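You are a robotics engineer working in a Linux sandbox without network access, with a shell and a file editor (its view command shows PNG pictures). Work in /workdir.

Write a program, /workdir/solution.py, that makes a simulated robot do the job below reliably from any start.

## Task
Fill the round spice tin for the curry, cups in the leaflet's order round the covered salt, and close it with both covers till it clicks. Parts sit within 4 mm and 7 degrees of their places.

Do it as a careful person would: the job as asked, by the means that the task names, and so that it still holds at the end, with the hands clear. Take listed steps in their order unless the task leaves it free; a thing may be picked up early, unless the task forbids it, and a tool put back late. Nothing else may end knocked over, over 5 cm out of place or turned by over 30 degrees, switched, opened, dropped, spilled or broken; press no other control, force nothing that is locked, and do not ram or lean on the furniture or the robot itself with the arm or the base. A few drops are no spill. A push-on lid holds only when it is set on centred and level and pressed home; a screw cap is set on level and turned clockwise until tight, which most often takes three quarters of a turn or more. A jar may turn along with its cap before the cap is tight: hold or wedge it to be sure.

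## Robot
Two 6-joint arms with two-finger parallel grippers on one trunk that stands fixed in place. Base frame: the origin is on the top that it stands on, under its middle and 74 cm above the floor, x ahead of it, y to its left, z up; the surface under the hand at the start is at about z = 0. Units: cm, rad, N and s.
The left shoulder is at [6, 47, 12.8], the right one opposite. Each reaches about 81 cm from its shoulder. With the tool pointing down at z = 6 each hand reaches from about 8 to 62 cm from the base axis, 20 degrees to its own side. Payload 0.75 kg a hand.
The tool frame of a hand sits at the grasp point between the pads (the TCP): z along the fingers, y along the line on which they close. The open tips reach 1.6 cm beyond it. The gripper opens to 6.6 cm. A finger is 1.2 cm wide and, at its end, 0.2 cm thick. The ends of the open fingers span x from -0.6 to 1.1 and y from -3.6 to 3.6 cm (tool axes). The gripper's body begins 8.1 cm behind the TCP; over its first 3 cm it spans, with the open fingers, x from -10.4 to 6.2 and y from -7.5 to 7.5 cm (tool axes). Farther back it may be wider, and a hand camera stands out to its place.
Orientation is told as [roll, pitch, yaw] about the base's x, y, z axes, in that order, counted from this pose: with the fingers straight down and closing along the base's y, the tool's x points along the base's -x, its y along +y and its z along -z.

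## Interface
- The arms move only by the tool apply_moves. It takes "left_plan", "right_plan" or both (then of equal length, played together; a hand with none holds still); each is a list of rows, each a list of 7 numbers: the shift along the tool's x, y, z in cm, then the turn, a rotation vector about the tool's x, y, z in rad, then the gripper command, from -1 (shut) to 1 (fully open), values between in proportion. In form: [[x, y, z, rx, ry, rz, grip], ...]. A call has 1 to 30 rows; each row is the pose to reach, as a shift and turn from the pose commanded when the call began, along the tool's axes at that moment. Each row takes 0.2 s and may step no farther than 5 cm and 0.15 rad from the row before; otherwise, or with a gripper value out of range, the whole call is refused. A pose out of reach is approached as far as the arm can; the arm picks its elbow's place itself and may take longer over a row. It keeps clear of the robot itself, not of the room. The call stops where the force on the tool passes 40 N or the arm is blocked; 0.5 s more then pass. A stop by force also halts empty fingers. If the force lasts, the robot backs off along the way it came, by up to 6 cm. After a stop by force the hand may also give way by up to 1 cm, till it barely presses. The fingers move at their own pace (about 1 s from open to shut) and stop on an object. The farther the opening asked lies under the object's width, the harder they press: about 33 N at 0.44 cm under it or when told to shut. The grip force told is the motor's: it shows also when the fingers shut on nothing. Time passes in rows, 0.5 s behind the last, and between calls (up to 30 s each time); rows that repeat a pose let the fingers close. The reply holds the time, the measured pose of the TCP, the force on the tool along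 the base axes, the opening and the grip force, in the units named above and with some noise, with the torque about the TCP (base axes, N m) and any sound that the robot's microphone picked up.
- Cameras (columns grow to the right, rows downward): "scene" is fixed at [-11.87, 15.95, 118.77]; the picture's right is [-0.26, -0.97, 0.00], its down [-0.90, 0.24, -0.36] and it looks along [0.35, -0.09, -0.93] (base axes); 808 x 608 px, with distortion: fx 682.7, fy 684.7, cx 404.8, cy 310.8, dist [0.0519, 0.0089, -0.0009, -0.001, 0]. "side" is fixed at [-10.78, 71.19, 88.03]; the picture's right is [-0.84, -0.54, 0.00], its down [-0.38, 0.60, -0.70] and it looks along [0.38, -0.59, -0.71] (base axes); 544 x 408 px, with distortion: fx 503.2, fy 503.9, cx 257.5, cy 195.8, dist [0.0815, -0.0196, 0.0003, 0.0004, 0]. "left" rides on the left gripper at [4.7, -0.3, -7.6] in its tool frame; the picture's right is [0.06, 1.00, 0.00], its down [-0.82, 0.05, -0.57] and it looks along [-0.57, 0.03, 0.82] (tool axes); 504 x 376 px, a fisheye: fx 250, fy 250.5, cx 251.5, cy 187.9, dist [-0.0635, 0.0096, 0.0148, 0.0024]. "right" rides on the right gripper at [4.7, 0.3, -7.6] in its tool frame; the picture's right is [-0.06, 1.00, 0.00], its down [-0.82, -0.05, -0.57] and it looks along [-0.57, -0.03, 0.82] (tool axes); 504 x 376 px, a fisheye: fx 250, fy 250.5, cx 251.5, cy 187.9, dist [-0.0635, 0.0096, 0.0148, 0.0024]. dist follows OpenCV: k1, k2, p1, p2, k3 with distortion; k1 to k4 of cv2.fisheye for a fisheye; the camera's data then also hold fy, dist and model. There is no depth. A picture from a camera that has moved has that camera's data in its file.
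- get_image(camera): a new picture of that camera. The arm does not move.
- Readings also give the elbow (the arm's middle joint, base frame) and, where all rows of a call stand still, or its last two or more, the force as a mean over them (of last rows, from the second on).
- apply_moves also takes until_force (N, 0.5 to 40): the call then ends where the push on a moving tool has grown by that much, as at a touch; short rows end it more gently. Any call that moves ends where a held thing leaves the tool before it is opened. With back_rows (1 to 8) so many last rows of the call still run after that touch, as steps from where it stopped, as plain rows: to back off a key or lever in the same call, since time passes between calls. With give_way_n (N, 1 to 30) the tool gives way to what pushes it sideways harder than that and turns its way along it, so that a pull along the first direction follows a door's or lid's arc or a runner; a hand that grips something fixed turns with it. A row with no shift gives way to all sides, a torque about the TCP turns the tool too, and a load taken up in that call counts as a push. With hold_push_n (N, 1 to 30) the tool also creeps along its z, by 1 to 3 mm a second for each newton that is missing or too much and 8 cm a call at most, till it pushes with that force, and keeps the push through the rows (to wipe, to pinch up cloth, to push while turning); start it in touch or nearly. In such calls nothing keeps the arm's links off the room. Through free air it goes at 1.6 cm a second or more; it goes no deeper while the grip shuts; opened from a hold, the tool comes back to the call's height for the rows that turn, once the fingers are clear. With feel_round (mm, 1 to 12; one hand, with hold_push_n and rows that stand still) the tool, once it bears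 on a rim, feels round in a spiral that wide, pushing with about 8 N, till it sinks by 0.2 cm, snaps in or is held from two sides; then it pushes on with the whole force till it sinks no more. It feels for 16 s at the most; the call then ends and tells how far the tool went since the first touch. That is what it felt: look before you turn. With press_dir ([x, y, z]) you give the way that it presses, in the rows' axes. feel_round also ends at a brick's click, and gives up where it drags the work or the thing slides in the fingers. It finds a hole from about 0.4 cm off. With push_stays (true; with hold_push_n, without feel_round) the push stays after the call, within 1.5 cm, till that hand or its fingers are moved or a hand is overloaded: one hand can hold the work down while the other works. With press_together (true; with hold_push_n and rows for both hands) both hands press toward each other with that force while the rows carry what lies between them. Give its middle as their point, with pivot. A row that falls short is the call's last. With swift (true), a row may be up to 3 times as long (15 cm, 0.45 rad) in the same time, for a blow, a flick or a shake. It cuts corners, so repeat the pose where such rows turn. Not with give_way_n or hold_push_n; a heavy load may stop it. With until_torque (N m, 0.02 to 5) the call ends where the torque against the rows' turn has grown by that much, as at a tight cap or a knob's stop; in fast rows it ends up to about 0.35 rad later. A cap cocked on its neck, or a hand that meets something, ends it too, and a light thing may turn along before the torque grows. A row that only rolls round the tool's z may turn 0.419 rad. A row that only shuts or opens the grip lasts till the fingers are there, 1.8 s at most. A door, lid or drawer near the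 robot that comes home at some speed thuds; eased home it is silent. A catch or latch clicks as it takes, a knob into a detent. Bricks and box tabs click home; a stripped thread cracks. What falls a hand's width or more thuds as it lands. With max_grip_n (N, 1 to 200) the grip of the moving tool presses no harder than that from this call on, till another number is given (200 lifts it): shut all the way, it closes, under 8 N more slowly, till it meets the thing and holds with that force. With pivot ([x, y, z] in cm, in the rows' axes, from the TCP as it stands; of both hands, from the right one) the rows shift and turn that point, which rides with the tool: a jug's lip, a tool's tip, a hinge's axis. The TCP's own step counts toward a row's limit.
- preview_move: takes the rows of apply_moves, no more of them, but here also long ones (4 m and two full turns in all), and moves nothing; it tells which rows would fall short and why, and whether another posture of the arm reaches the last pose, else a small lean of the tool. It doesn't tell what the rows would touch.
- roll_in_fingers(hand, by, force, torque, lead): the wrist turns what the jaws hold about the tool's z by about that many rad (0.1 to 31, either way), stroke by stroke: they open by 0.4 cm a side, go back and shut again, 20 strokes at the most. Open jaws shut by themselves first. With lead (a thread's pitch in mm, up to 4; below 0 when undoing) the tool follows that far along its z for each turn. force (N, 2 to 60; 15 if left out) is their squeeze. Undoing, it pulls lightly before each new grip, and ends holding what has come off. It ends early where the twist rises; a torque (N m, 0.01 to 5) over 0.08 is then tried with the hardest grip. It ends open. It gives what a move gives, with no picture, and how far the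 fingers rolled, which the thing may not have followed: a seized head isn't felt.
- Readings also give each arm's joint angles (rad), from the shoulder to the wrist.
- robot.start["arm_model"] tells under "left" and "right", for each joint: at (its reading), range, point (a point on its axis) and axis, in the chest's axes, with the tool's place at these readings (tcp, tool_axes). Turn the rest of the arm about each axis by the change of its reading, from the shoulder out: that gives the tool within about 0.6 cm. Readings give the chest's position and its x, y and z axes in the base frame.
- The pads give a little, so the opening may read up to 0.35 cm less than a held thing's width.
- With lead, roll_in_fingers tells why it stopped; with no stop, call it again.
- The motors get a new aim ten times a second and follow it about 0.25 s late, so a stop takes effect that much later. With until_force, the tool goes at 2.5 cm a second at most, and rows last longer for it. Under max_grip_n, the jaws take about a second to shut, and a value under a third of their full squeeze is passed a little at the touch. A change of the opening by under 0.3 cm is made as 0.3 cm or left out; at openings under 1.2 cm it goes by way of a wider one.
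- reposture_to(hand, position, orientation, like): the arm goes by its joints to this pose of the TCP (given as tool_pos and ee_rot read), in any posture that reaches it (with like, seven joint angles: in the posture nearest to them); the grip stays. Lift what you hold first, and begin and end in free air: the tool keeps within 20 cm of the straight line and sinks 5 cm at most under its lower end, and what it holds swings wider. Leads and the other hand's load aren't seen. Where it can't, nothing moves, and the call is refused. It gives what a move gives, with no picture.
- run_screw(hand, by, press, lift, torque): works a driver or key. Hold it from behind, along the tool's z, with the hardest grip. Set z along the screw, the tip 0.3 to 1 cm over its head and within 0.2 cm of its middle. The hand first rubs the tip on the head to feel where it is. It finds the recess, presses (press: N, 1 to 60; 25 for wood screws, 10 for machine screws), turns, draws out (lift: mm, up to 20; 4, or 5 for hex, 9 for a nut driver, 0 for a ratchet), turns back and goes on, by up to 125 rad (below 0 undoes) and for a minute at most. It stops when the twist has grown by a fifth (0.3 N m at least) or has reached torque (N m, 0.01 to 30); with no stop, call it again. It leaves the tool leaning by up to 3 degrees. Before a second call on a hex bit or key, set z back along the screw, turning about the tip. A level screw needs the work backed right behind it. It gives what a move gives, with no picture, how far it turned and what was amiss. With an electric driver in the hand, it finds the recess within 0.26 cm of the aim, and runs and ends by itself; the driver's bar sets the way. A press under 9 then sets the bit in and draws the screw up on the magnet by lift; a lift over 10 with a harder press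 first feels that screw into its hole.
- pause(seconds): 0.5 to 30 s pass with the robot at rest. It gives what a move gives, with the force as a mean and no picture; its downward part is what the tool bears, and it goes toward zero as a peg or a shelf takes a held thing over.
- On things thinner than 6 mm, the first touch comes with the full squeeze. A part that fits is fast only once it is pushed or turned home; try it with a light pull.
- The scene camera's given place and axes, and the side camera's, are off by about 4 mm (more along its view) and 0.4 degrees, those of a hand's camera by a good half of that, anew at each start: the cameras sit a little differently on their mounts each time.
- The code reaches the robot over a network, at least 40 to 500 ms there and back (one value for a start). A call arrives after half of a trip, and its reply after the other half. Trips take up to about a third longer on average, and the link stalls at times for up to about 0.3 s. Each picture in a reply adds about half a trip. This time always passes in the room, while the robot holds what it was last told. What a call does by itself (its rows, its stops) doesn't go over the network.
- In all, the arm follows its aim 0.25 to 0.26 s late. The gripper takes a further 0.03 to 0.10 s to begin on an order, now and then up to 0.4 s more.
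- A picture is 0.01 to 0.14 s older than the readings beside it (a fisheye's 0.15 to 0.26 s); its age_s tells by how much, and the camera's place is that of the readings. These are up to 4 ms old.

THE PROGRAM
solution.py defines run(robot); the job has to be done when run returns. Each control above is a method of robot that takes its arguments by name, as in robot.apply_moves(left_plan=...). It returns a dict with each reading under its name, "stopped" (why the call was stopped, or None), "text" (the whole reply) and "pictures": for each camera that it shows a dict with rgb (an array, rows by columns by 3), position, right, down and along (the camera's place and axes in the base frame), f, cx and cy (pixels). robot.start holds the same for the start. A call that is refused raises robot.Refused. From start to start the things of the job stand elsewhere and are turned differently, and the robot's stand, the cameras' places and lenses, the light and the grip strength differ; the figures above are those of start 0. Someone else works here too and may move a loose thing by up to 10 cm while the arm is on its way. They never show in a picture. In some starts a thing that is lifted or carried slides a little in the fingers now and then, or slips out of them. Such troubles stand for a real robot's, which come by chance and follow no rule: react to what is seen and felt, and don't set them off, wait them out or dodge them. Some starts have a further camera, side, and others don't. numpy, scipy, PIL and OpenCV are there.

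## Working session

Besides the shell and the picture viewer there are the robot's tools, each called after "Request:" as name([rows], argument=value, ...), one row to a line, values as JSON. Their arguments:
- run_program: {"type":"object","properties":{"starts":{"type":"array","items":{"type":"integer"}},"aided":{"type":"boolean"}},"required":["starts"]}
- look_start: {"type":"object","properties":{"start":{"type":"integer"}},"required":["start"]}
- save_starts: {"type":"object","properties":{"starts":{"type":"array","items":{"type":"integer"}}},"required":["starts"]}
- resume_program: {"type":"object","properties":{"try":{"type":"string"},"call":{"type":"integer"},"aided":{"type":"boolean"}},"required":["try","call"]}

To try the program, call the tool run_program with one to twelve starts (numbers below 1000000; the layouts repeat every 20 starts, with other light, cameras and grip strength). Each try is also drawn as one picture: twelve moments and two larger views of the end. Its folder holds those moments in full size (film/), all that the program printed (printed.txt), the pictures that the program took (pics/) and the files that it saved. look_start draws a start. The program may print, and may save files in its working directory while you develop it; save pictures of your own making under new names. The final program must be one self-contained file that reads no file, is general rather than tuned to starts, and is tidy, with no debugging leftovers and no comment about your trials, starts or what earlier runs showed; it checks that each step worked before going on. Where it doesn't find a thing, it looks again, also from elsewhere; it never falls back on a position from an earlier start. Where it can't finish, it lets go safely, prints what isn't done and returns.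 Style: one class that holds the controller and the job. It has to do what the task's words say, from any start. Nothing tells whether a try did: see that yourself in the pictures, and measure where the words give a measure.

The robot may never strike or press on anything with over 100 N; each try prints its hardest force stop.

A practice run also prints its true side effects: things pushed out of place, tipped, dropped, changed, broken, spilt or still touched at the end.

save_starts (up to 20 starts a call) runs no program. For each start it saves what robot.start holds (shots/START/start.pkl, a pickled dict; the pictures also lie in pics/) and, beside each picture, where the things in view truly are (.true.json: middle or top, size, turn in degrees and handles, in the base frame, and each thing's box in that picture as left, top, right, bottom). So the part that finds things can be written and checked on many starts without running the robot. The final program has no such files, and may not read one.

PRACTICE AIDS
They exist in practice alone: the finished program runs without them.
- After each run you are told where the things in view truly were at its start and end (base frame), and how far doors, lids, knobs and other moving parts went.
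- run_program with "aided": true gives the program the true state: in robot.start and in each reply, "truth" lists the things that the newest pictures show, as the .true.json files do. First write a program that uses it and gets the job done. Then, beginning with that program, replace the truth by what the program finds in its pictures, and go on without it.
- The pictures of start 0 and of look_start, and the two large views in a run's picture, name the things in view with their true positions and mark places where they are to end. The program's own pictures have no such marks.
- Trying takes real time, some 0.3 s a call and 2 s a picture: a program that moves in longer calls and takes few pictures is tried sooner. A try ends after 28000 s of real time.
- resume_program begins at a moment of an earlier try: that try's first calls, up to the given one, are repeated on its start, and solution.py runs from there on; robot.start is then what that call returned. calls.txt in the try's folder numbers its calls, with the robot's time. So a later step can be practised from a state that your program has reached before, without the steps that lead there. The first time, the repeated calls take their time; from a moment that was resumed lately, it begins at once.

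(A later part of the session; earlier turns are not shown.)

View /workdir/tmp/a.png

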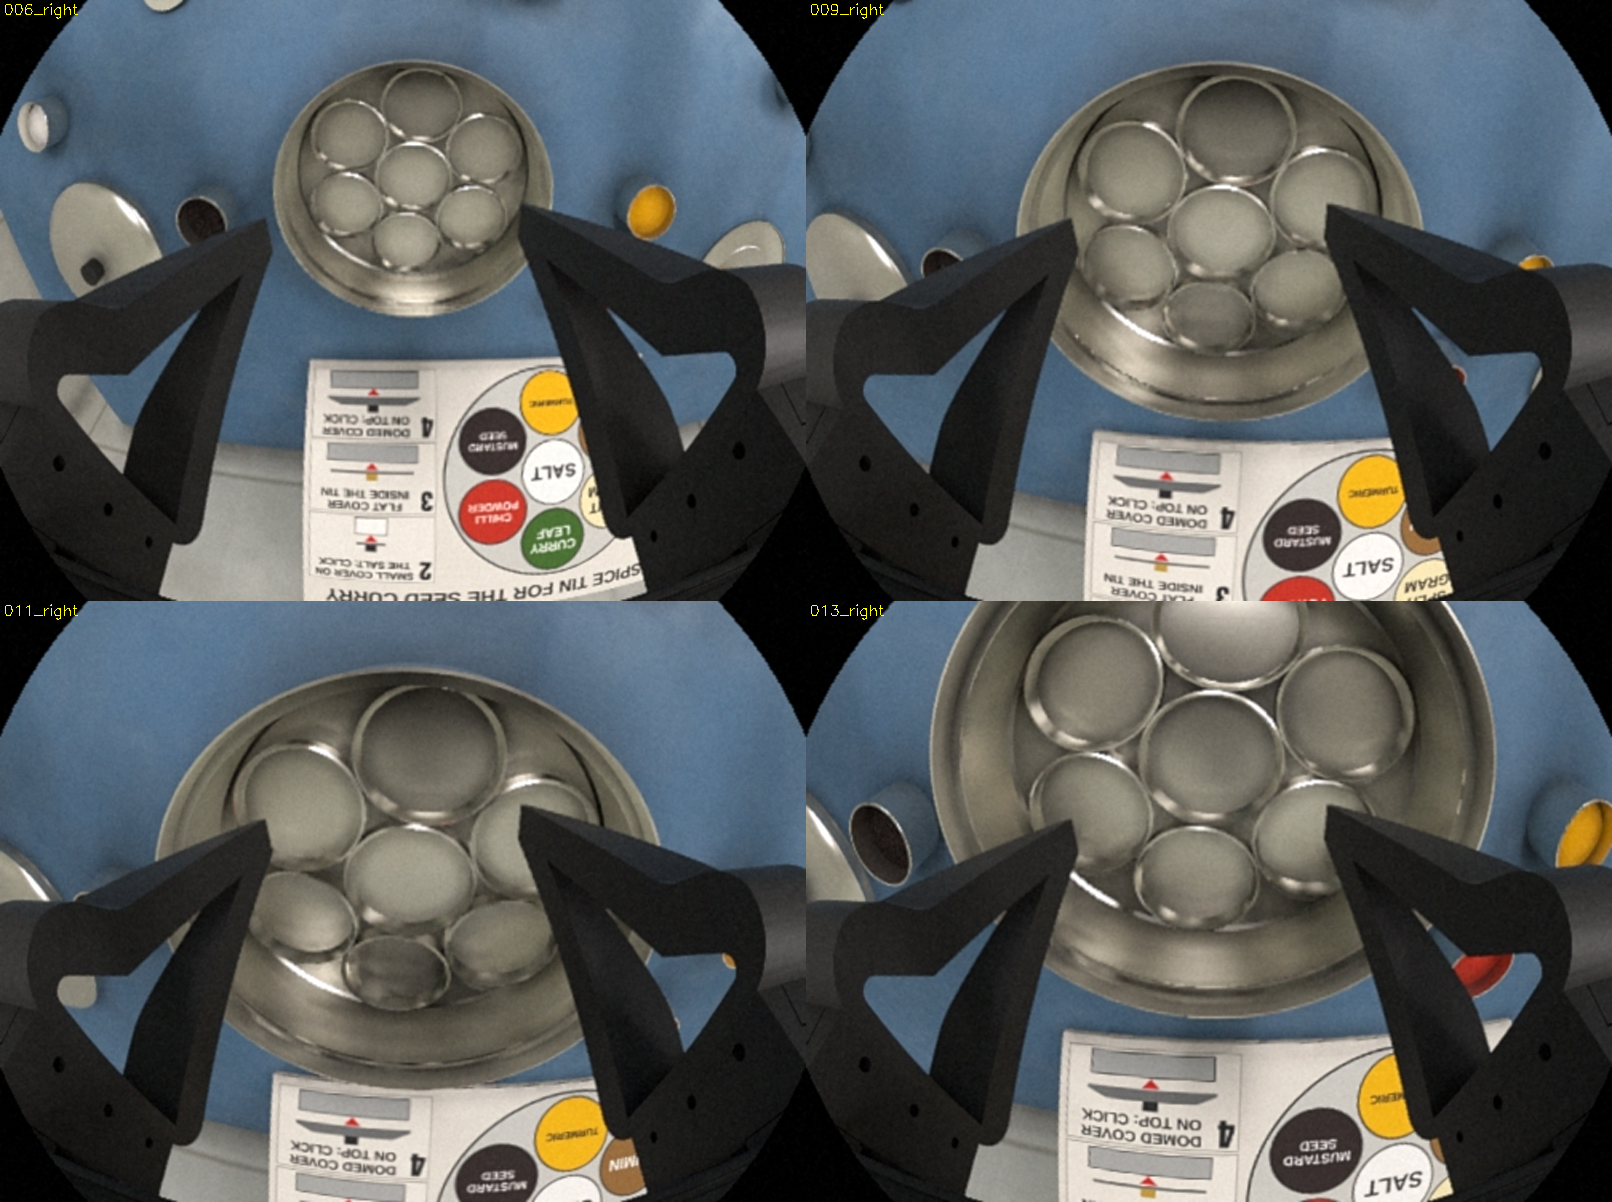

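View /workdir/tmp/b.png

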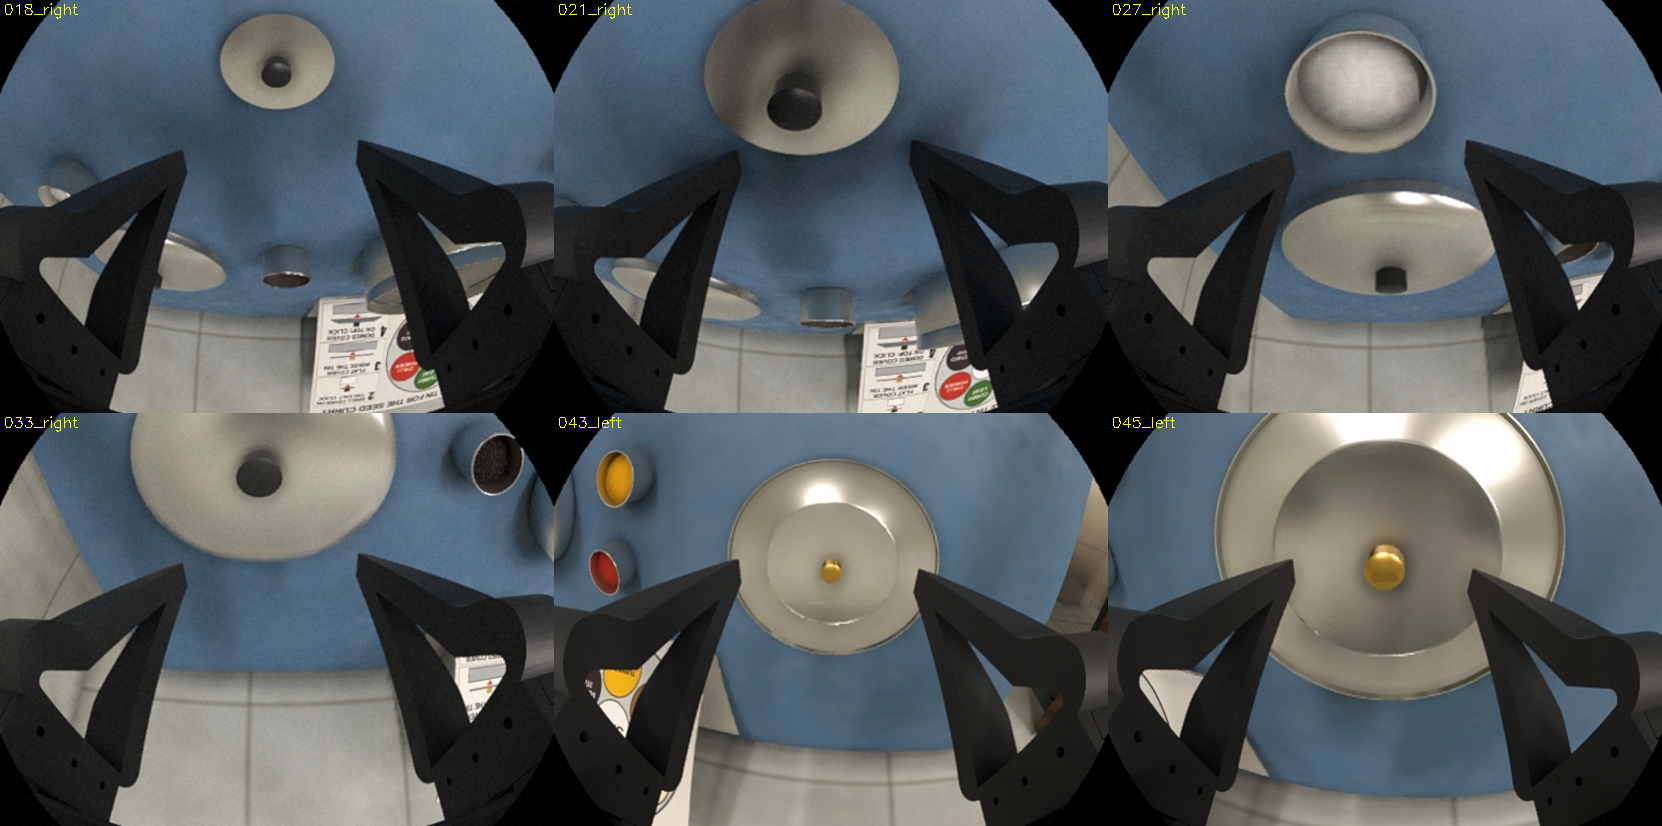

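```bash
cd /workdir; mkdir -p dev; cat > dev/kin.py <<'E'
import numpy as np
from scipy.spatial.transform import Rotation as Rot
R0=np.diag([-1.,1.,-1.])
def rpy(r): return Rot.from_euler('xyz',r).as_matrix()@R0
def expm(w):
    w=np.asarray(w,float); t=np.linalg.norm(w)
    K=np.array([[0,-w[2],w[1]],[w[2],0,-w[0]],[-w[1],w[0],0]])
    if t<1e-9: return np.eye(3)+K
    return np.eye(3)+np.sin(t)/t*K+(1-np.cos(t))/t**2*K@K
def logm(R): return Rot.from_matrix(R).as_rotvec()
def pose(yaw,lean=0.):
    "lean>0: tips point along heading yaw"
    return rpy([0,-lean,yaw])
J=[0,1,3,4,5,6]
class Kin:
    def __init__(s,start,h):
        m=start['arm_model'][h]; c=np.array(start['chest position'])
        s.at=np.array(m['at'])[J]; s.pt=np.array(m['point'])[J]+c; s.ax=np.array(m['axis'])[J]
        s.ax/=np.linalg.norm(s.ax,axis=1)[:,None]
        s.rng=np.array(m['range'])[J]; s.tcp=np.array(m['tcp'])+c
        u,_,v=np.linalg.svd(np.array(m['tool_axes']).T); s.R=u@v
    def fk(s,q,jac=False):
        R=np.eye(3); t=np.zeros(3); P=[];A=[]
        for k in range(6):
            P.append(R@s.pt[k]+t); A.append(R@s.ax[k])
            E=expm(s.ax[k]*(q[k]-s.at[k]))
            t=t+R@(s.pt[k]-E@s.pt[k]); R=R@E
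        p=R@s.tcp+t; Rt=R@s.R
        if jac:
            P=np.array(P);A=np.array(A)
            return p,Rt,np.vstack([np.cross(A,p-P).T,A.T]),P
        return p,Rt
    def ik(s,p,R,q):
        q=np.array(q,float)
        for it in range(60):
            a,B,Jm,_=s.fk(q,True)
            e=np.r_[p-a,20*logm(R@B.T)]; Jm=Jm*np.r_[1,1,1,20,20,20][:,None]
            if np.abs(e).max()<1e-4: return q
            d=np.linalg.solve(Jm.T@Jm+1e-2*np.eye(6),Jm.T@e)
            q+=d*min(1,0.3/np.abs(d).max())
        return None
E
cat > dev/ctl.py <<'E'
import numpy as np, pickle, time
from kin import *
class C:
    def __init__(s,robot):
        s.r=robot; s.last=robot.start; s.log=[]; s.mlog=[]
        s.cmd={h:s.meas(h) for h in('left','right')}
        s.grip={'left':1,'right':1}
    def meas(s,h): return np.array(s.last[h+'_tool_pos']),rpy(s.last[h+'_ee_rot'])
    def move(s,h,p,R,grip=None,step=3.0,hold=2,via=None,tag='',quiet=False,**kw):
        p=np.array(p,float)
        if grip is not None: s.grip[h]=grip
        p0,Ra=s.cmd[h]
        d=Ra.T@(p-p0); w=logm(Ra.T@R)
        n=int(max(1,np.ceil(np.linalg.norm(d)/step),np.ceil(np.linalg.norm(w)/0.14)))
        if n+hold>30:
            s.move(h,(p+p0)/2,Ra@expm(w/2),step=step,hold=0,quiet=True,**kw); return s.move(h,p,R,step=step,hold=hold,tag=tag,quiet=quiet,**kw)
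        rows=[[*(d*k/n),*(w*k/n),s.grip[h]] for k in range(1,n+1)]
        rows+= [rows[-1]]*hold
        return s.rows(h,rows,tag,quiet,**kw)
    def rows(s,h,rows,tag='',quiet=False,**kw):
        p0,Ra=s.cmd[h]
        p=p0+Ra@np.array(rows[-1][:3]); R=Ra@expm(rows[-1][3:6])
        s.last=s.r.apply_moves(**{h+'_plan':[[float(x) for x in r] for r in rows]},**kw)
        s.cmd[h]=(p,R)
        extra=[l for l in s.last['text'].split('\n') if not l.startswith(('left_','right_','chest','time_s','left joints','right joints'))]
        if extra: print('EXTRA',extra)
        if 'commanded pose is now' in s.last['text'] or 'short' in s.last['text']: s.cmd[h]=s.meas(h)
        s.mlog.append((tag,h,p,R,{k:v for k,v in s.last.items() if k!='pictures'}))
        if not quiet: print('move',tag,h,p.round(2),'->',s.last[h+'_tool_pos'],s.last[h+'_ee_rot'],s.last[h+'_contact_force'],s.last[h+'_opening'],s.last[h+'_grasp_force'],'t',s.last['time_s'])
        return s.last
    def pic(s,cam,tag):
        r=s.r.get_image(camera=cam)
        s.log.append((tag,cam,r,{k:v for k,v in s.last.items() if k!='pictures'}))
        return r
    def save(s): pickle.dump((s.r.start,s.log,s.mlog),open('log.pkl','wb'))
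E
cat > dev/exp2.py <<'E'
def run(robot):
    c=C(robot); rng=np.random.default_rng(1)
    T={t['name']:t for t in robot.start['truth']}
    tin=np.array(T['round spice tin']['centre'])
    c.move('left',[22,55,25],pose(0)); c.move('right',[22,-55,25],pose(0)); c.pic('scene','s')
    for h,sg in(('right',-1),('left',1)):
        sh=np.array([6,47*sg,12.8]); n=0
        while n<26:
            if n<14: p=np.array([tin[0]+rng.uniform(-12,4),tin[1]+rng.uniform(-8,8)+3*sg,rng.uniform(12,22)])
            else: p=np.array([rng.uniform(16,45),sg*rng.uniform(0,36),rng.uniform(12,22)])
            az=np.arctan2(p[1]-sh[1],p[0]-sh[0])
            to=np.arctan2(tin[1]-p[1],tin[0]-p[0])
            yaw=to+rng.uniform(-0.8,0.8) if np.hypot(*(tin-p)[:2])>4 else az+rng.uniform(-2,2)
            yaw=az+np.clip((yaw-az+np.pi)%(2*np.pi)-np.pi,-1.5,1.5)
            R=pose(yaw,rng.uniform(-0.3,0.4))
            if np.linalg.norm(p-20*R[:,2]-sh)>58.5: continue
            n+=1
            c.move(h,p,R,hold=3,tag='cal'); c.pic(h,'cal')
            if n%6==0: c.pic('scene','cal')
        # friction
        p=np.array([30,sg*10,14.]); R=pose(-sg*0.9)
        c.move(h,p,R)
        for ax in (np.array([np.cos(0.9),-sg*np.sin(0.9),0]),np.array([np.sin(0.9),sg*np.cos(0.9),0]),np.array([0,0,1])):
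            for k in (0.3,0.6,0.9,1.2,1.5,1.2,0.9,0.6,0.3,0,-0.3,-0.6,-0.3,0):
                c.move(h,p+ax*k,R,hold=1,tag='fr')
        c.pic(h,'fr')
        c.move(h,[22,55*sg,25],pose(0))
    c.save()
E
cat > dev/mk.sh <<'E'
#!/bin/bash
cd /workdir; (cat dev/kin.py; grep -v '^from kin' dev/ctl.py; for f in "$@"; do grep -v '^from kin\|^from vis' $f; done) > solution.py
E
chmod +x dev/mk.sh; dev/mk.sh dev/exp2.py
```

```text
(no output)
```

Request:
run_program(starts=[0,2,18], aided=true)

```text
start 0: the program ran to its end; ended at 289 s after 205 calls; force stops 0; side effects: none; picture: runs/003_start0/film.png
truly, at the start (base frame, cm): round spice tin middle [42.2, -5.5, 3.3], turned -98.0 degrees; salt cup middle [29.4, -45.0, 1.7], turned -91.0 degrees; turmeric cup middle [43.7, 16.4, 1.7], turned 50.0 degrees; mustard seed cup middle [44.1, -24.8, 1.7], turned 138.0 degrees; chilli powder cup middle [53.6, 11.6, 1.7], turned -23.0 degrees; curry leaf cup middle [22.9, 4.4, 1.7], turned 158.0 degrees; split gram cup middle [13.7, 4.6, 1.7], turned -75.0 degrees; cumin cup middle [26.9, 35.9, 1.7], turned 81.0 degrees; flat inner cover middle [54.1, 37.2, 0.9], turned 85.0 degrees; salt cover middle [20.5, -25.7, 1.0], turned 158.0 degrees; domed cover middle [48.0, -43.3, 2.1], turned -165.0 degrees; leaflet middle [73.7, 2.5, 13.3], turned -91.0 degrees
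truly, at the end (base frame, cm): round spice tin middle [42.2, -5.5, 3.3], turned -98.0 degrees; salt cup middle [29.4, -45.0, 1.7], turned -91.0 degrees; turmeric cup middle [43.7, 16.4, 1.7], turned 50.0 degrees; mustard seed cup middle [44.1, -24.8, 1.7], turned 138.0 degrees; chilli powder cup middle [53.6, 11.6, 1.7], turned -23.0 degrees; curry leaf cup middle [22.9, 4.4, 1.7], turned 158.0 degrees; split gram cup middle [13.7, 4.6, 1.7], turned -75.0 degrees; cumin cup middle [26.9, 35.9, 1.7], turned 81.0 degrees; flat inner cover middle [54.1, 37.2, 0.9], turned 85.0 degrees; salt cover middle [20.5, -25.7, 1.0], turned 158.0 degrees; domed cover middle [48.0, -43.3, 2.1], turned -165.0 degrees
] [0.002, 0.009, -0.904] [0.7, -1.3, -0.9] 6.6 0.1 t 259.8
move fr left [30.47 10.37 14.  ] -> [30.56, 10.56, 13.55] [0.002, 0.007, -0.904] [1.1, -0.3, -0.5] 6.6 0.1 t 260.9
move fr left [30.23 10.19 14.  ] -> [30.28, 10.36, 13.55] [0.002, 0.007, -0.902] [0.2, 0.5, -1.8] 6.6 0.0 t 262.2
move fr left [30. 10. 14.] -> [30.09, 10.22, 13.58] [0.002, 0.007, -0.904] [-0.2, 0.5, -0.9] 6.6 0.1 t 263.3
move fr left [29.77  9.81 14.  ] -> [29.83, 10.04, 13.57] [0.002, 0.007, -0.904] [-0.9, 2.3, -1.9] 6.6 0.0 t 264.5
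move fr left [29.53  9.63 14.  ] -> [29.53, 9.84, 13.63] [0.002, 0.005, -0.904] [-1.3, 3.2, -1.8] 6.6 0.1 t 265.6
move fr left [29.77  9.81 14.  ] -> [29.53, 9.82, 13.67] [0.002, 0.005, -0.904] [-2.1, 4.1, -3.3] 6.6 0.1 t 266.8
move fr left [30. 10. 14.] -> [29.84, 10.0, 13.69] [0.002, 0.005, -0.906] [-0.5, 1.0, -1.4] 6.6 0.1 t 268.0
move fr left [30.  10.  14.3] -> [29.85, 10.02, 13.8] [0.002, 0.007, -0.906] [-3.5, 3.7, -3.1] 6.6 0.1 t 269.2
move fr left [30.  10.  14.6] -> [29.87, 10.0, 14.05] [0.004, 0.009, -0.904] [-3.2, 3.9, -2.9] 6.6 0.2 t 270.3
move fr left [30.  10.  14.9] -> [29.89, 9.98, 14.35] [0.004, 0.009, -0.904] [-2.7, 3.4, -3.2] 6.6 0.0 t 271.4
move fr left [30.  10.  15.2] -> [29.89, 9.99, 14.59] [0.004, 0.011, -0.904] [-3.0, 4.2, -4.0] 6.6 0.0 t 272.6
move fr left [30.  10.  15.5] -> [29.94, 9.93, 14.93] [0.004, 0.011, -0.904] [-2.5, 2.9, -3.5] 6.6 0.1 t 273.7
move fr left [30.  10.  15.2] -> [29.96, 9.92, 14.95] [0.004, 0.009, -0.904] [-0.6, -1.5, -0.4] 6.6 0.0 t 274.9
move fr left [30.  10.  14.9] -> [30.03, 9.82, 14.84] [0.002, 0.0, -0.904] [3.7, -4.4, 2.5] 6.6 0.0 t 276.1
move fr left [30.  10.  14.6] -> [30.07, 9.78, 14.7] [0.002, -0.002, -0.904] [1.8, -3.9, 2.6] 6.6 0.0 t 277.2
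move fr left [30.  10.  14.3] -> [30.05, 9.84, 14.35] [0.002, -0.002, -0.904] [2.9, -3.9, 2.8] 6.6 0.1 t 278.3
move fr left [30. 10. 14.] -> [30.0, 9.93, 13.99] [0.002, 0.0, -0.904] [2.5, -2.8, 2.2] 6.6 0.1 t 279.5
move fr left [30.  10.  13.7] -> [29.96, 9.97, 13.73] [0.002, -0.002, -0.904] [2.7, -4.6, 2.8] 6.6 0.1 t 280.6
move fr left [30.  10.  13.4] -> [29.98, 9.96, 13.5] [0.002, -0.004, -0.904] [2.3, -3.3, 2.8] 6.6 0.0 t 281.8
move fr left [30.  10.  13.7] -> [29.97, 10.02, 13.49] [0.002, -0.002, -0.904] [-0.6, 2.2, -2.2] 6.6 0.1 t 282.9
move fr left [30. 10. 14.] -> [29.92, 10.07, 13.66] [0.002, 0.005, -0.904] [-2.8, 4.5, -3.8] 6.6 0.1 t 284.1
move  left [22. 55. 25.] -> [21.61, 54.83, 24.47] [-0.014, -0.005, 0.002] [-2.3, -2.6, -4.7] 6.6 0.1 t 288.8

start 2: the program ran to its end; ended at 317 s after 205 calls; force stops 0; side effects: none; picture: runs/003_start2/film.png
truly, at the start (base frame, cm): round spice tin middle [32.9, -5.2, 3.3], turned -88.0 degrees; salt cup middle [14.3, -1.5, 1.7], turned -59.0 degrees; turmeric cup middle [27.1, 11.0, 1.7], turned 6.0 degrees; mustard seed cup middle [12.2, -12.2, 1.7], turned 172.0 degrees; chilli powder cup middle [49.3, 8.8, 1.7], turned 158.0 degrees; curry leaf cup middle [21.3, 29.0, 1.7], turned 40.0 degrees; split gram cup middle [30.9, -24.2, 1.7], turned -89.0 degrees; cumin cup middle [9.9, 25.0, 1.7], turned 171.0 degrees; flat inner cover middle [45.9, 33.5, 0.9], turned 180.0 degrees; salt cover middle [44.6, -23.9, 1.0], turned 169.0 degrees; domed cover middle [39.3, -43.2, 2.1], turned 79.0 degrees; leaflet middle [67.7, -10.9, 13.3], turned -92.0 degrees
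truly, at the end (base frame, cm): round spice tin middle [32.9, -5.2, 3.3], turned -88.0 degrees; salt cup middle [14.3, -1.5, 1.7], turned -59.0 degrees; turmeric cup middle [27.1, 11.0, 1.7], turned 6.0 degrees; mustard seed cup middle [12.2, -12.2, 1.7], turned 172.0 degrees; chilli powder cup middle [49.3, 8.8, 1.7], turned 158.0 degrees; curry leaf cup middle [21.3, 29.0, 1.7], turned 40.0 degrees; split gram cup middle [30.9, -24.2, 1.7], turned -89.0 degrees; cumin cup middle [9.9, 25.0, 1.7], turned 171.0 degrees; flat inner cover middle [45.9, 33.5, 0.9], turned 180.0 degrees; salt cover middle [44.6, -23.9, 1.0], turned 169.0 degrees; domed cover middle [39.3, -43.2, 2.1], turned 79.0 degrees
 [0.003, 0.004, -0.902] [-0.2, 0.6, -2.1] 6.59 0.1 t 286.9
move fr left [30.47 10.37 14.  ] -> [30.54, 10.47, 13.74] [0.003, 0.002, -0.901] [0.3, 1.1, -1.4] 6.59 0.0 t 288.1
move fr left [30.23 10.19 14.  ] -> [30.28, 10.3, 13.74] [0.003, 0.002, -0.901] [-1.3, 1.3, -1.6] 6.59 0.2 t 289.3
move fr left [30. 10. 14.] -> [30.08, 10.16, 13.76] [0.003, 0.002, -0.903] [-0.4, 2.6, -2.3] 6.59 0.0 t 290.5
move fr left [29.77  9.81 14.  ] -> [29.74, 9.91, 13.81] [0.003, 0.002, -0.903] [-2.6, 3.7, -2.9] 6.59 0.0 t 291.7
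move fr left [29.53  9.63 14.  ] -> [29.5, 9.74, 13.86] [0.003, 0.0, -0.903] [-2.8, 4.9, -2.6] 6.59 0.0 t 292.9
move fr left [29.77  9.81 14.  ] -> [29.59, 9.77, 13.89] [0.003, 0.0, -0.9] [-2.7, 3.4, -2.0] 6.59 0.1 t 294.1
move fr left [30. 10. 14.] -> [29.86, 9.91, 13.92] [0.003, 0.0, -0.9] [-1.3, 1.2, -1.6] 6.59 0.0 t 295.3
move fr left [30.  10.  14.3] -> [29.84, 9.99, 13.94] [0.004, 0.004, -0.901] [-2.1, 2.5, -1.7] 6.59 0.1 t 296.5
move fr left [30.  10.  14.6] -> [29.81, 10.03, 14.11] [0.005, 0.007, -0.9] [-3.6, 3.3, -3.1] 6.59 0.1 t 297.6
move fr left [30.  10.  14.9] -> [29.84, 10.02, 14.32] [0.005, 0.009, -0.9] [-2.2, 2.7, -4.4] 6.59 0.1 t 298.8
move fr left [30.  10.  15.2] -> [29.85, 10.03, 14.56] [0.005, 0.01, -0.9] [-2.0, 1.5, -2.8] 6.59 0.0 t 300.1
move fr left [30.  10.  15.5] -> [29.85, 10.04, 14.76] [0.005, 0.012, -0.9] [-1.7, 2.8, -4.1] 6.59 0.0 t 301.3
move fr left [30.  10.  15.2] -> [29.87, 10.03, 14.79] [0.005, 0.01, -0.9] [1.4, -1.5, 0.1] 6.59 0.0 t 302.5
move fr left [30.  10.  14.9] -> [29.96, 9.9, 14.8] [0.003, 0.002, -0.901] [2.4, -4.8, 1.8] 6.59 0.1 t 303.7
move fr left [30.  10.  14.6] -> [30.02, 9.85, 14.68] [0.004, -0.003, -0.901] [2.9, -3.8, 1.9] 6.59 0.0 t 304.9
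move fr left [30.  10.  14.3] -> [29.96, 9.88, 14.36] [0.004, -0.003, -0.901] [2.3, -3.5, 1.4] 6.59 0.1 t 306.1
move fr left [30. 10. 14.] -> [29.99, 9.88, 14.22] [0.003, -0.007, -0.901] [2.4, -2.1, 2.3] 6.59 0.1 t 307.3
move fr left [30.  10.  13.7] -> [29.98, 9.89, 13.9] [0.003, -0.007, -0.901] [2.8, -3.8, 3.3] 6.59 0.0 t 308.5
move fr left [30.  10.  13.4] -> [30.01, 9.85, 13.84] [0.003, -0.01, -0.901] [1.0, -2.0, 2.2] 6.59 0.0 t 309.7
move fr left [30.  10.  13.7] -> [30.01, 9.86, 13.81] [0.003, -0.01, -0.901] [-0.8, -0.5, 0.3] 6.59 0.0 t 310.9
move fr left [30. 10. 14.] -> [29.94, 9.99, 13.81] [0.004, -0.004, -0.9] [-2.1, 1.2, -1.6] 6.59 0.2 t 312.1
move  left [22. 55. 25.] -> [21.78, 54.86, 24.63] [-0.016, -0.007, 0.002] [-2.0, -2.7, -4.2] 6.59 0.2 t 316.9

start 18: the program ran to its end; ended at 320 s after 205 calls; force stops 0; side effects: none; picture: runs/003_start18/film.png
truly, at the start (base frame, cm): round spice tin middle [41.5, -1.5, 3.3], turned -88.0 degrees; salt cup middle [14.6, -30.9, 1.7], turned -90.0 degrees; turmeric cup middle [34.3, 17.8, 1.7], turned 142.0 degrees; mustard seed cup middle [24.7, -14.4, 1.7], turned 143.0 degrees; chilli powder cup middle [19.8, 16.6, 1.7], turned 53.0 degrees; curry leaf cup middle [20.8, 5.8, 1.7], turned 72.0 degrees; split gram cup middle [17.6, -4.6, 1.7], turned -30.0 degrees; cumin cup middle [31.1, 28.3, 1.7], turned 78.0 degrees; flat inner cover middle [41.2, 48.9, 0.9], turned -171.0 degrees; salt cover middle [38.5, -18.1, 1.0], turned 43.0 degrees; domed cover middle [52.3, -43.0, 2.1], turned -155.0 degrees; leaflet middle [69.9, -0.8, 13.3], turned -96.0 degrees
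truly, at the end (base frame, cm): round spice tin middle [41.5, -1.5, 3.3], turned -88.0 degrees; salt cup middle [14.6, -30.9, 1.7], turned -90.0 degrees; turmeric cup middle [34.3, 17.8, 1.7], turned 142.0 degrees; mustard seed cup middle [24.7, -14.4, 1.7], turned 143.0 degrees; chilli powder cup middle [19.8, 16.6, 1.7], turned 53.0 degrees; curry leaf cup middle [20.8, 5.8, 1.7], turned 72.0 degrees; split gram cup middle [17.6, -4.6, 1.7], turned -30.0 degrees; cumin cup middle [31.1, 28.3, 1.7], turned 78.0 degrees; flat inner cover middle [41.2, 48.9, 0.9], turned -171.0 degrees; salt cover middle [38.5, -18.1, 1.0], turned 43.0 degrees; domed cover middle [52.3, -43.0, 2.1], turned -155.0 degrees
10.71, 13.66] [0.007, 0.005, -0.899] [2.4, -2.7, 1.1] 6.6 0.1 t 289.5
move fr left [30.47 10.37 14.  ] -> [30.6, 10.54, 13.66] [0.007, 0.005, -0.9] [-0.6, 2.7, -1.8] 6.6 0.1 t 290.7
move fr left [30.23 10.19 14.  ] -> [30.34, 10.32, 13.67] [0.007, 0.005, -0.9] [0.0, 0.4, -0.9] 6.6 0.1 t 291.9
move fr left [30. 10. 14.] -> [30.09, 10.13, 13.71] [0.007, 0.003, -0.9] [-1.7, 2.4, -2.0] 6.6 0.1 t 293.1
move fr left [29.77  9.81 14.  ] -> [29.89, 9.92, 13.76] [0.007, 0.002, -0.901] [-0.9, 4.5, -1.6] 6.6 0.0 t 294.3
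move fr left [29.53  9.63 14.  ] -> [29.68, 9.76, 13.8] [0.007, 0.002, -0.899] [-1.1, 3.5, -2.0] 6.6 0.1 t 295.5
move fr left [29.77  9.81 14.  ] -> [29.71, 9.78, 13.82] [0.007, 0.002, -0.9] [-0.5, -0.1, -1.1] 6.6 0.1 t 296.8
move fr left [30. 10. 14.] -> [29.97, 9.96, 13.82] [0.007, 0.002, -0.9] [-1.9, 0.3, -1.6] 6.6 0.1 t 298.0
move fr left [30.  10.  14.3] -> [29.93, 10.02, 13.84] [0.007, 0.005, -0.9] [-1.7, 2.4, -2.8] 6.6 0.0 t 299.2
move fr left [30.  10.  14.6] -> [29.87, 10.14, 13.91] [0.009, 0.013, -0.901] [-1.7, 3.3, -3.2] 6.6 0.0 t 300.4
move fr left [30.  10.  14.9] -> [29.89, 10.12, 14.25] [0.009, 0.013, -0.901] [-1.3, 3.6, -3.8] 6.6 0.1 t 301.6
move fr left [30.  10.  15.2] -> [29.92, 10.06, 14.51] [0.009, 0.013, -0.901] [-1.9, 3.3, -4.0] 6.6 0.0 t 302.9
move fr left [30.  10.  15.5] -> [29.9, 10.1, 14.75] [0.009, 0.014, -0.901] [-0.5, 0.1, -3.1] 6.6 0.1 t 304.1
move fr left [30.  10.  15.2] -> [29.91, 10.09, 14.77] [0.009, 0.014, -0.901] [1.2, -1.9, 0.2] 6.6 0.1 t 305.3
move fr left [30.  10.  14.9] -> [30.0, 9.93, 14.77] [0.007, 0.005, -0.901] [1.8, -4.5, 2.1] 6.6 0.1 t 306.5
move fr left [30.  10.  14.6] -> [30.04, 9.92, 14.58] [0.007, 0.002, -0.901] [2.5, -4.4, 2.7] 6.6 0.1 t 307.8
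move fr left [30.  10.  14.3] -> [30.06, 9.98, 14.27] [0.007, 0.002, -0.901] [2.7, -4.2, 1.8] 6.6 0.0 t 309.0
move fr left [30. 10. 14.] -> [30.04, 10.0, 14.04] [0.007, 0.0, -0.901] [2.2, -3.7, 1.9] 6.6 0.0 t 310.2
move fr left [30.  10.  13.7] -> [30.09, 9.94, 13.95] [0.007, -0.003, -0.901] [2.3, -2.2, 1.6] 6.6 0.1 t 311.4
move fr left [30.  10.  13.4] -> [30.08, 9.98, 13.62] [0.007, -0.005, -0.901] [1.8, -3.3, 2.1] 6.6 0.0 t 312.6
move fr left [30.  10.  13.7] -> [30.05, 10.03, 13.58] [0.007, -0.002, -0.901] [-2.0, 2.5, -1.7] 6.6 0.0 t 313.9
move fr left [30. 10. 14.] -> [29.95, 10.13, 13.6] [0.007, 0.005, -0.901] [-1.8, 3.2, -3.9] 6.6 0.0 t 315.1
move  left [22. 55. 25.] -> [21.68, 54.91, 24.72] [-0.012, -0.005, 0.002] [-3.5, -1.9, -4.1] 6.6 0.0 t 320.0
```

```bash
cd /workdir; cat > dev/an1.py <<'E'
import sys,pickle; sys.path.insert(0,'dev')
from kin import *
import matplotlib; matplotlib.use('Agg'); import matplotlib.pyplot as plt
np.set_printoptions(precision=4,suppress=True,linewidth=160)
fig,ax=plt.subplots(6,6,figsize=(18,12))
col=0
for s in (0,2,18):
    st,log,ml=pickle.load(open(f'runs/003_start{s}/log.pkl','rb'))
    for h in('right','left'):
        K=Kin(st,h); E=[];D=[];F=[];tags=[]; prev=None
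        for tag,hh,p,R,r in ml:
            if hh!=h: continue
            q=np.array(r[h+'_joint angles'])[J]
            a,B=K.fk(q); F.append(np.r_[a-r[h+'_tool_pos'],logm(B@rpy(r[h+'_ee_rot']).T)])
            qc=K.ik(p,R,q)
            E.append(q-qc); D.append(qc-prev if prev is not None else qc*0); prev=qc; tags.append(tag)
        E=np.array(E);D=np.array(D);F=np.array(F);tags=np.array(tags)
        print(s,h,'fk err mean',F.mean(0),'sd',F.std(0))
        for j in range(6):
            m=tags=='cal'
            ax[j,col].plot(np.clip(D[m,j],-.3,.3),E[m,j],'.'); ax[j,col].plot(D[~m,j].clip(-.3,.3),E[~m,j],'r.'); ax[j,col].grid()
        col+=1
plt.tight_layout(); plt.savefig('tmp/a.png',dpi=80)
E
python3 dev/an1.py; grep -c EXTRA runs/003*/printed.txt
```

```text
runs/003_start0/printed.txt:0
runs/003_start18/printed.txt:0
runs/003_start2/printed.txt:0Traceback (most recent call last):
  File "/workdir/dev/an1.py", line 3, in <module>
    import matplotlib; matplotlib.use('Agg'); import matplotlib.pyplot as plt
    ^^^^^^^^^^^^^^^^^
ModuleNotFoundError: No module named 'matplotlib'
```

```bash
cd /workdir; cat > dev/plt.py <<'E'
import cv2,numpy as np
COL=[(200,60,0),(0,0,220),(0,150,0),(0,140,220),(160,0,160),(0,0,0)]
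def panel(series,w=300,h=200,title='',xl=None,yl=None,line=False):
    im=np.full((h,w,3),255,np.uint8)
    X=np.concatenate([np.ravel(s[0]) for s in series]);Y=np.concatenate([np.ravel(s[1]) for s in series])
    xl=xl or (np.nanmin(X),np.nanmax(X)+1e-9); yl=yl or (np.nanmin(Y),np.nanmax(Y)+1e-9)
    fx=lambda x:int(5+(x-xl[0])/(xl[1]-xl[0])*(w-10)); fy=lambda y:int(h-5-(y-yl[0])/(yl[1]-yl[0])*(h-20))
    cv2.line(im,(fx(0),0),(fx(0),h),(200,200,200)); cv2.line(im,(0,fy(0)),(w,fy(0)),(200,200,200))
    for k,s in enumerate(series):
        pts=[(fx(x),fy(y)) for x,y in zip(s[0],s[1]) if np.isfinite(x+y)]
        for p in pts: cv2.circle(im,p,2 if not line else 1,COL[k%6],-1)
        if line: cv2.polylines(im,[np.array(pts)],False,COL[k%6])
    cv2.putText(im,f'{title} x[{xl[0]:.3g},{xl[1]:.3g}] y[{yl[0]:.3g},{yl[1]:.3g}]',(2,11),0,0.36,(0,0,0))
    cv2.rectangle(im,(0,0),(w-1,h-1),(0,0,0))
    return im
def grid(ims,cols,out):
    ims=list(ims)
    while len(ims)%cols: ims.append(np.zeros_like(ims[0]))
    cv2.imwrite(out,np.vstack([np.hstack(ims[k:k+cols]) for k in range(0,len(ims),cols)]))
E
cat > dev/an1.py <<'E'
import sys,pickle; sys.path.insert(0,'dev')
from kin import *; from plt import *
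np.set_printoptions(precision=4,suppress=True,linewidth=160)
ims=[]
for s in (0,2):
    st,log,ml=pickle.load(open(f'runs/003_start{s}/log.pkl','rb'))
    for h in('right','left'):
        K=Kin(st,h); E=[];D=[];F=[];tags=[]; prev=None
        for tag,hh,p,R,r in ml:
            if hh!=h: continue
            q=np.array(r[h+'_joint angles'])[J]
            a,B=K.fk(q); F.append(np.r_[a-r[h+'_tool_pos'],logm(B@rpy(r[h+'_ee_rot']).T)])
            qc=K.ik(p,R,q)
            E.append(q-qc); D.append(qc-prev if prev is not None else qc*0); prev=qc; tags.append(tag)
        E=np.array(E);D=np.array(D);F=np.array(F);tags=np.array(tags)
        print(s,h,'fk err mean',F.mean(0),'sd',F.std(0))
        for j in range(6):
            m=tags=='cal'
            ims.append(panel([(np.clip(D[m,j],-.3,.3),E[m,j]),(D[~m,j].clip(-.3,.3),E[~m,j])],260,200,f'{s}{h[0]} j{j}',yl=(-.03,.03)))
grid(ims,6,'tmp/a.png')
E
python3 dev/an1.py
```

```text
0 right fk err mean [-0.0008  0.0089 -0.0136 -0.0002  0.0001 -0.    ] sd [0.0253 0.0244 0.0382 0.0012 0.0009 0.0009]
0 left fk err mean [ 0.0045  0.0162 -0.005  -0.0001 -0.0004 -0.0001] sd [0.0255 0.0278 0.0334 0.0011 0.0009 0.0008]
2 right fk err mean [-0.0005 -0.0046  0.0091 -0.0002 -0.      0.0001] sd [0.0297 0.0221 0.0353 0.0011 0.0008 0.001 ]
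2 left fk err mean [-0.0035  0.0052  0.0034  0.0001  0.0002  0.0001] sd [0.0274 0.0237 0.0269 0.0009 0.0009 0.001 ]
```

View /workdir/tmp/a.png

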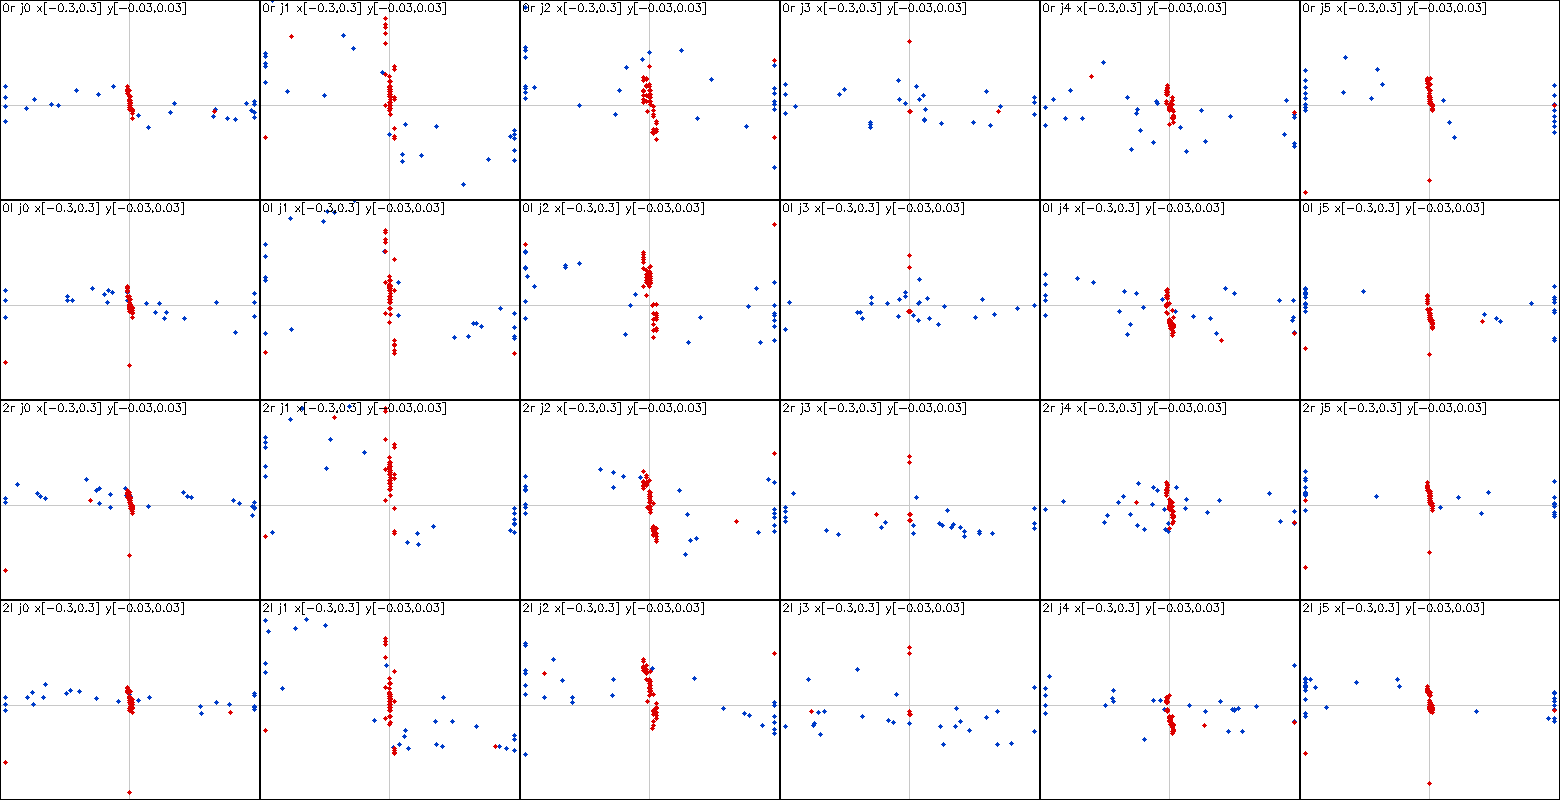

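```bash
cd /workdir; cat > dev/vis.py <<'E'
import numpy as np, cv2
from kin import *
class Cam:
    def __init__(s,pic):
        s.rgb=pic['rgb']; s.p=np.array(pic['position'],float)
        u,_,v=np.linalg.svd(np.array([pic['right'],pic['down'],pic['along']]).T); s.R=u@v
        s.f=np.array([pic['f'],pic['fy']]); s.c=np.array([pic['cx'],pic['cy']]); s.k=np.array(pic['dist'],float)
        s.fish=pic['model']=='fisheye'
    def px(s,X):
        k=s.k
        if s.fish:
            r=np.hypot(X[...,0],X[...,1])+1e-9; t=np.arctan2(r,X[...,2]); t2=np.minimum(t,1.5)**2
            d=t*(1+t2*(k[0]+t2*(k[1]+t2*(k[2]+t2*k[3]))))/r
            return X[...,:2]*d[...,None]*s.f+s.c
        x=X[...,0]/X[...,2]; y=X[...,1]/X[...,2]; r2=x*x+y*y; g=1+r2*(k[0]+r2*(k[1]+r2*k[4]))
        return np.stack([x*g+2*k[2]*x*y+k[3]*(r2+2*x*x),y*g+k[2]*(r2+2*y*y)+2*k[3]*x*y],-1)*s.f+s.c
    def project(s,P): return s.px((np.asarray(P,float)-s.p)@s.R)
    def rays(s,uv):
        uv=np.asarray(uv,float); pts=uv.reshape(-1,1,2); K=np.array([[s.f[0],0,s.c[0]],[0,s.f[1],s.c[1]],[0,0,1]])
        n=(cv2.fisheye.undistortPoints(pts,K,s.k) if s.fish else cv2.undistortPoints(pts,K,s.k)).reshape(-1,2)
        X=np.c_[n,np.ones(len(n))]; X/=np.linalg.norm(X,axis=1)[:,None]
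        return X.reshape(uv.shape[:-1]+(3,))
    def on_plane(s,uv,z):
        d=s.rays(uv)@s.R.T
        return s.p+d*((z-s.p[2])/d[...,2])[...,None]
def circle(c,r,z,n=90):
    a=np.linspace(0,2*np.pi,n,endpoint=False)
    return np.c_[c[0]+r*np.cos(a),c[1]+r*np.sin(a),np.full(n,z)]
def draw(im,uv,col,sc=1,dots=False):
    p=np.round(((uv+0.5)*sc-0.5)*16).astype(np.int32)
    if dots:
        for q in p: cv2.circle(im,tuple(map(int,q)),14,col,-1,cv2.LINE_AA,4)
    else: cv2.polylines(im,[p],True,col,1,cv2.LINE_AA,4)
def big(cam,sc): return cv2.resize(cam.rgb[...,::-1],None,fx=sc,fy=sc,interpolation=cv2.INTER_CUBIC)
E
cat > dev/an2.py <<'E'
import sys,pickle; sys.path.insert(0,'dev')
from vis import *; from plt import *
ims=[]
for s in (0,2,18):
    st,log,ml=pickle.load(open(f'runs/003_start{s}/log.pkl','rb'))
    L=[l for l in log if l[1]!='scene']
    for tag,h,r,last in (L[1],L[17],L[30]):
        cam=Cam(r['pictures'][h]); im=big(cam,1)
        for t in st['truth']:
            if t['name']=='leaflet': continue
            z=t['foot_top_z'][1] if 'cover' not in t['name'] else 0.6
            draw(im,cam.project(circle(t['centre'],t['size'][0]/2,z)),(0,255,255))
        ims.append(im)
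grid(ims,3,'tmp/a.png')
E
python3 dev/an2.py
```

```text
(no output)
```

View /workdir/tmp/a.png

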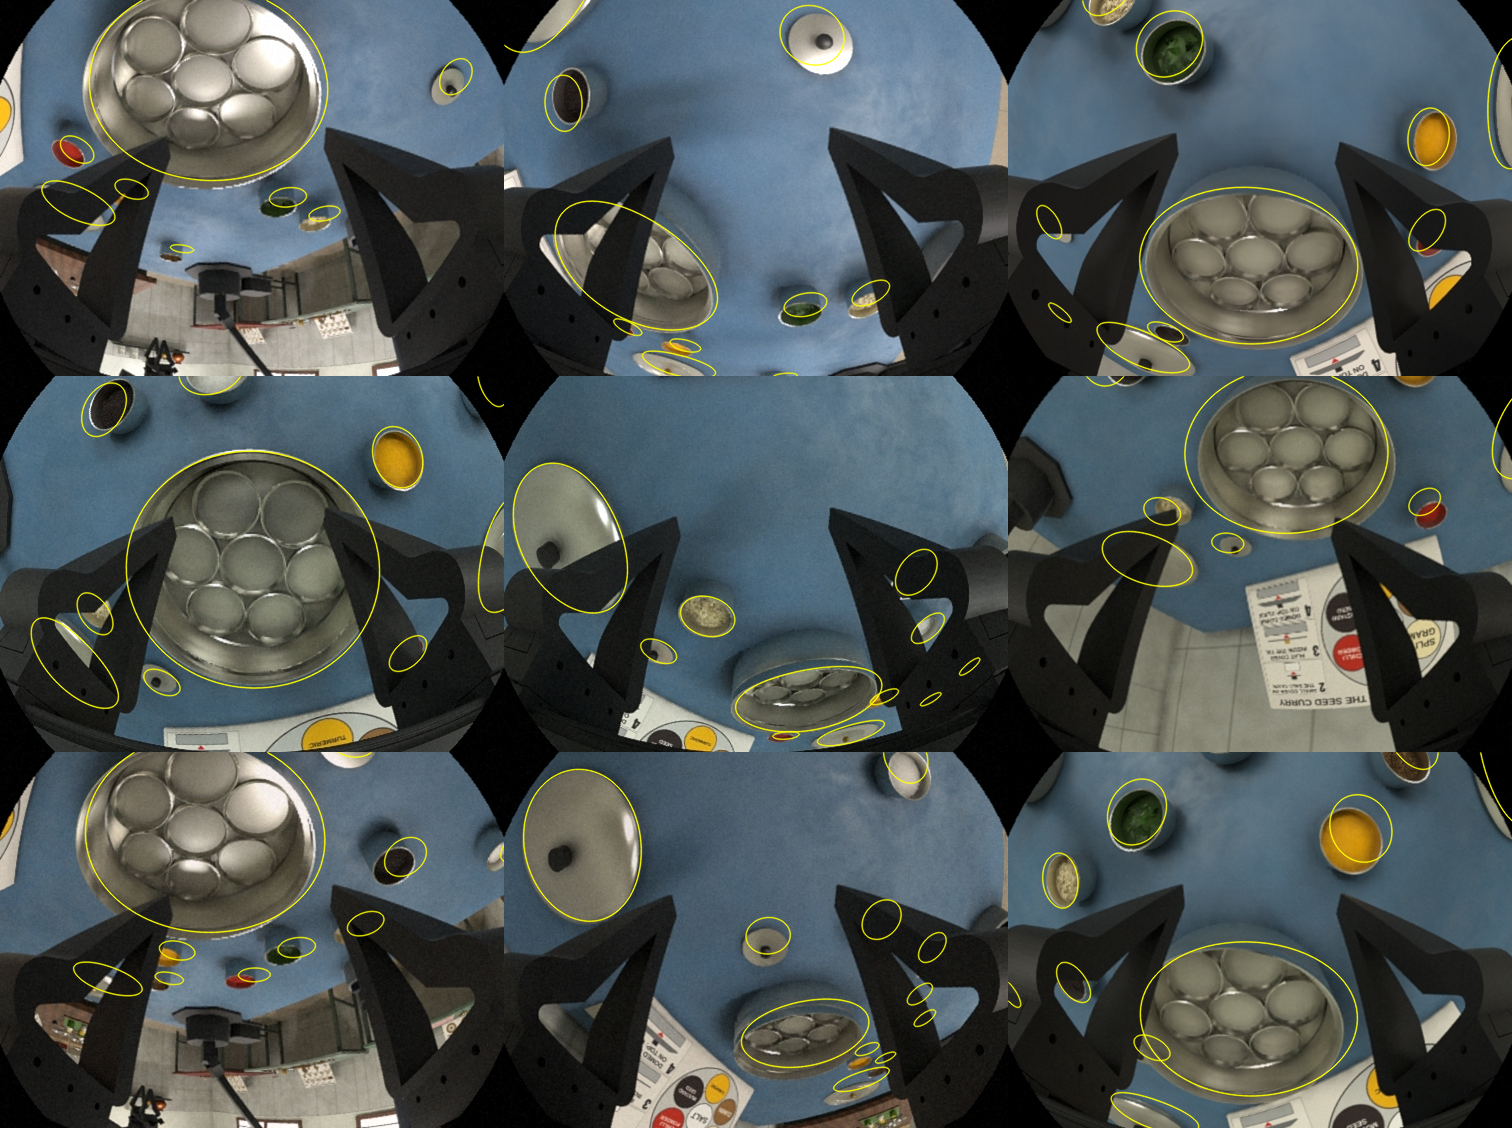

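```bash
cd /workdir; cat > dev/an3.py <<'E'
import sys,pickle; sys.path.insert(0,'dev')
from vis import *; from plt import *
ims=[]
def crop(rgb,x,y,n=50,sc=4):
    x=np.clip(x,n,504-n);y=np.clip(y,n,376-n)
    c=rgb[y-n:y+n,x-n:x+n].astype(np.float32)
    a=cv2.resize(c[...,::-1].astype(np.uint8),None,fx=sc,fy=sc,interpolation=cv2.INTER_NEAREST)
    b=np.clip((c[...,2]-c[...,0])*2+100,0,255).astype(np.uint8)
    b=cv2.cvtColor(cv2.resize(b,None,fx=sc,fy=sc,interpolation=cv2.INTER_NEAREST),cv2.COLOR_GRAY2BGR)
    return np.vstack([a,b])
for s,k,x,y in((0,30,165,52),(2,1,112,45),(18,30,343,88),(0,30,350,215)):
    st,log,ml=pickle.load(open(f'runs/003_start{s}/log.pkl','rb'))
    L=[l for l in log if l[1]!='scene']
    tag,h,r,last=L[k]; ims.append(crop(r['pictures'][h]['rgb'],x,y))
grid(ims,4,'tmp/a.png')
E
python3 dev/an3.py
```

```text
(no output)
```

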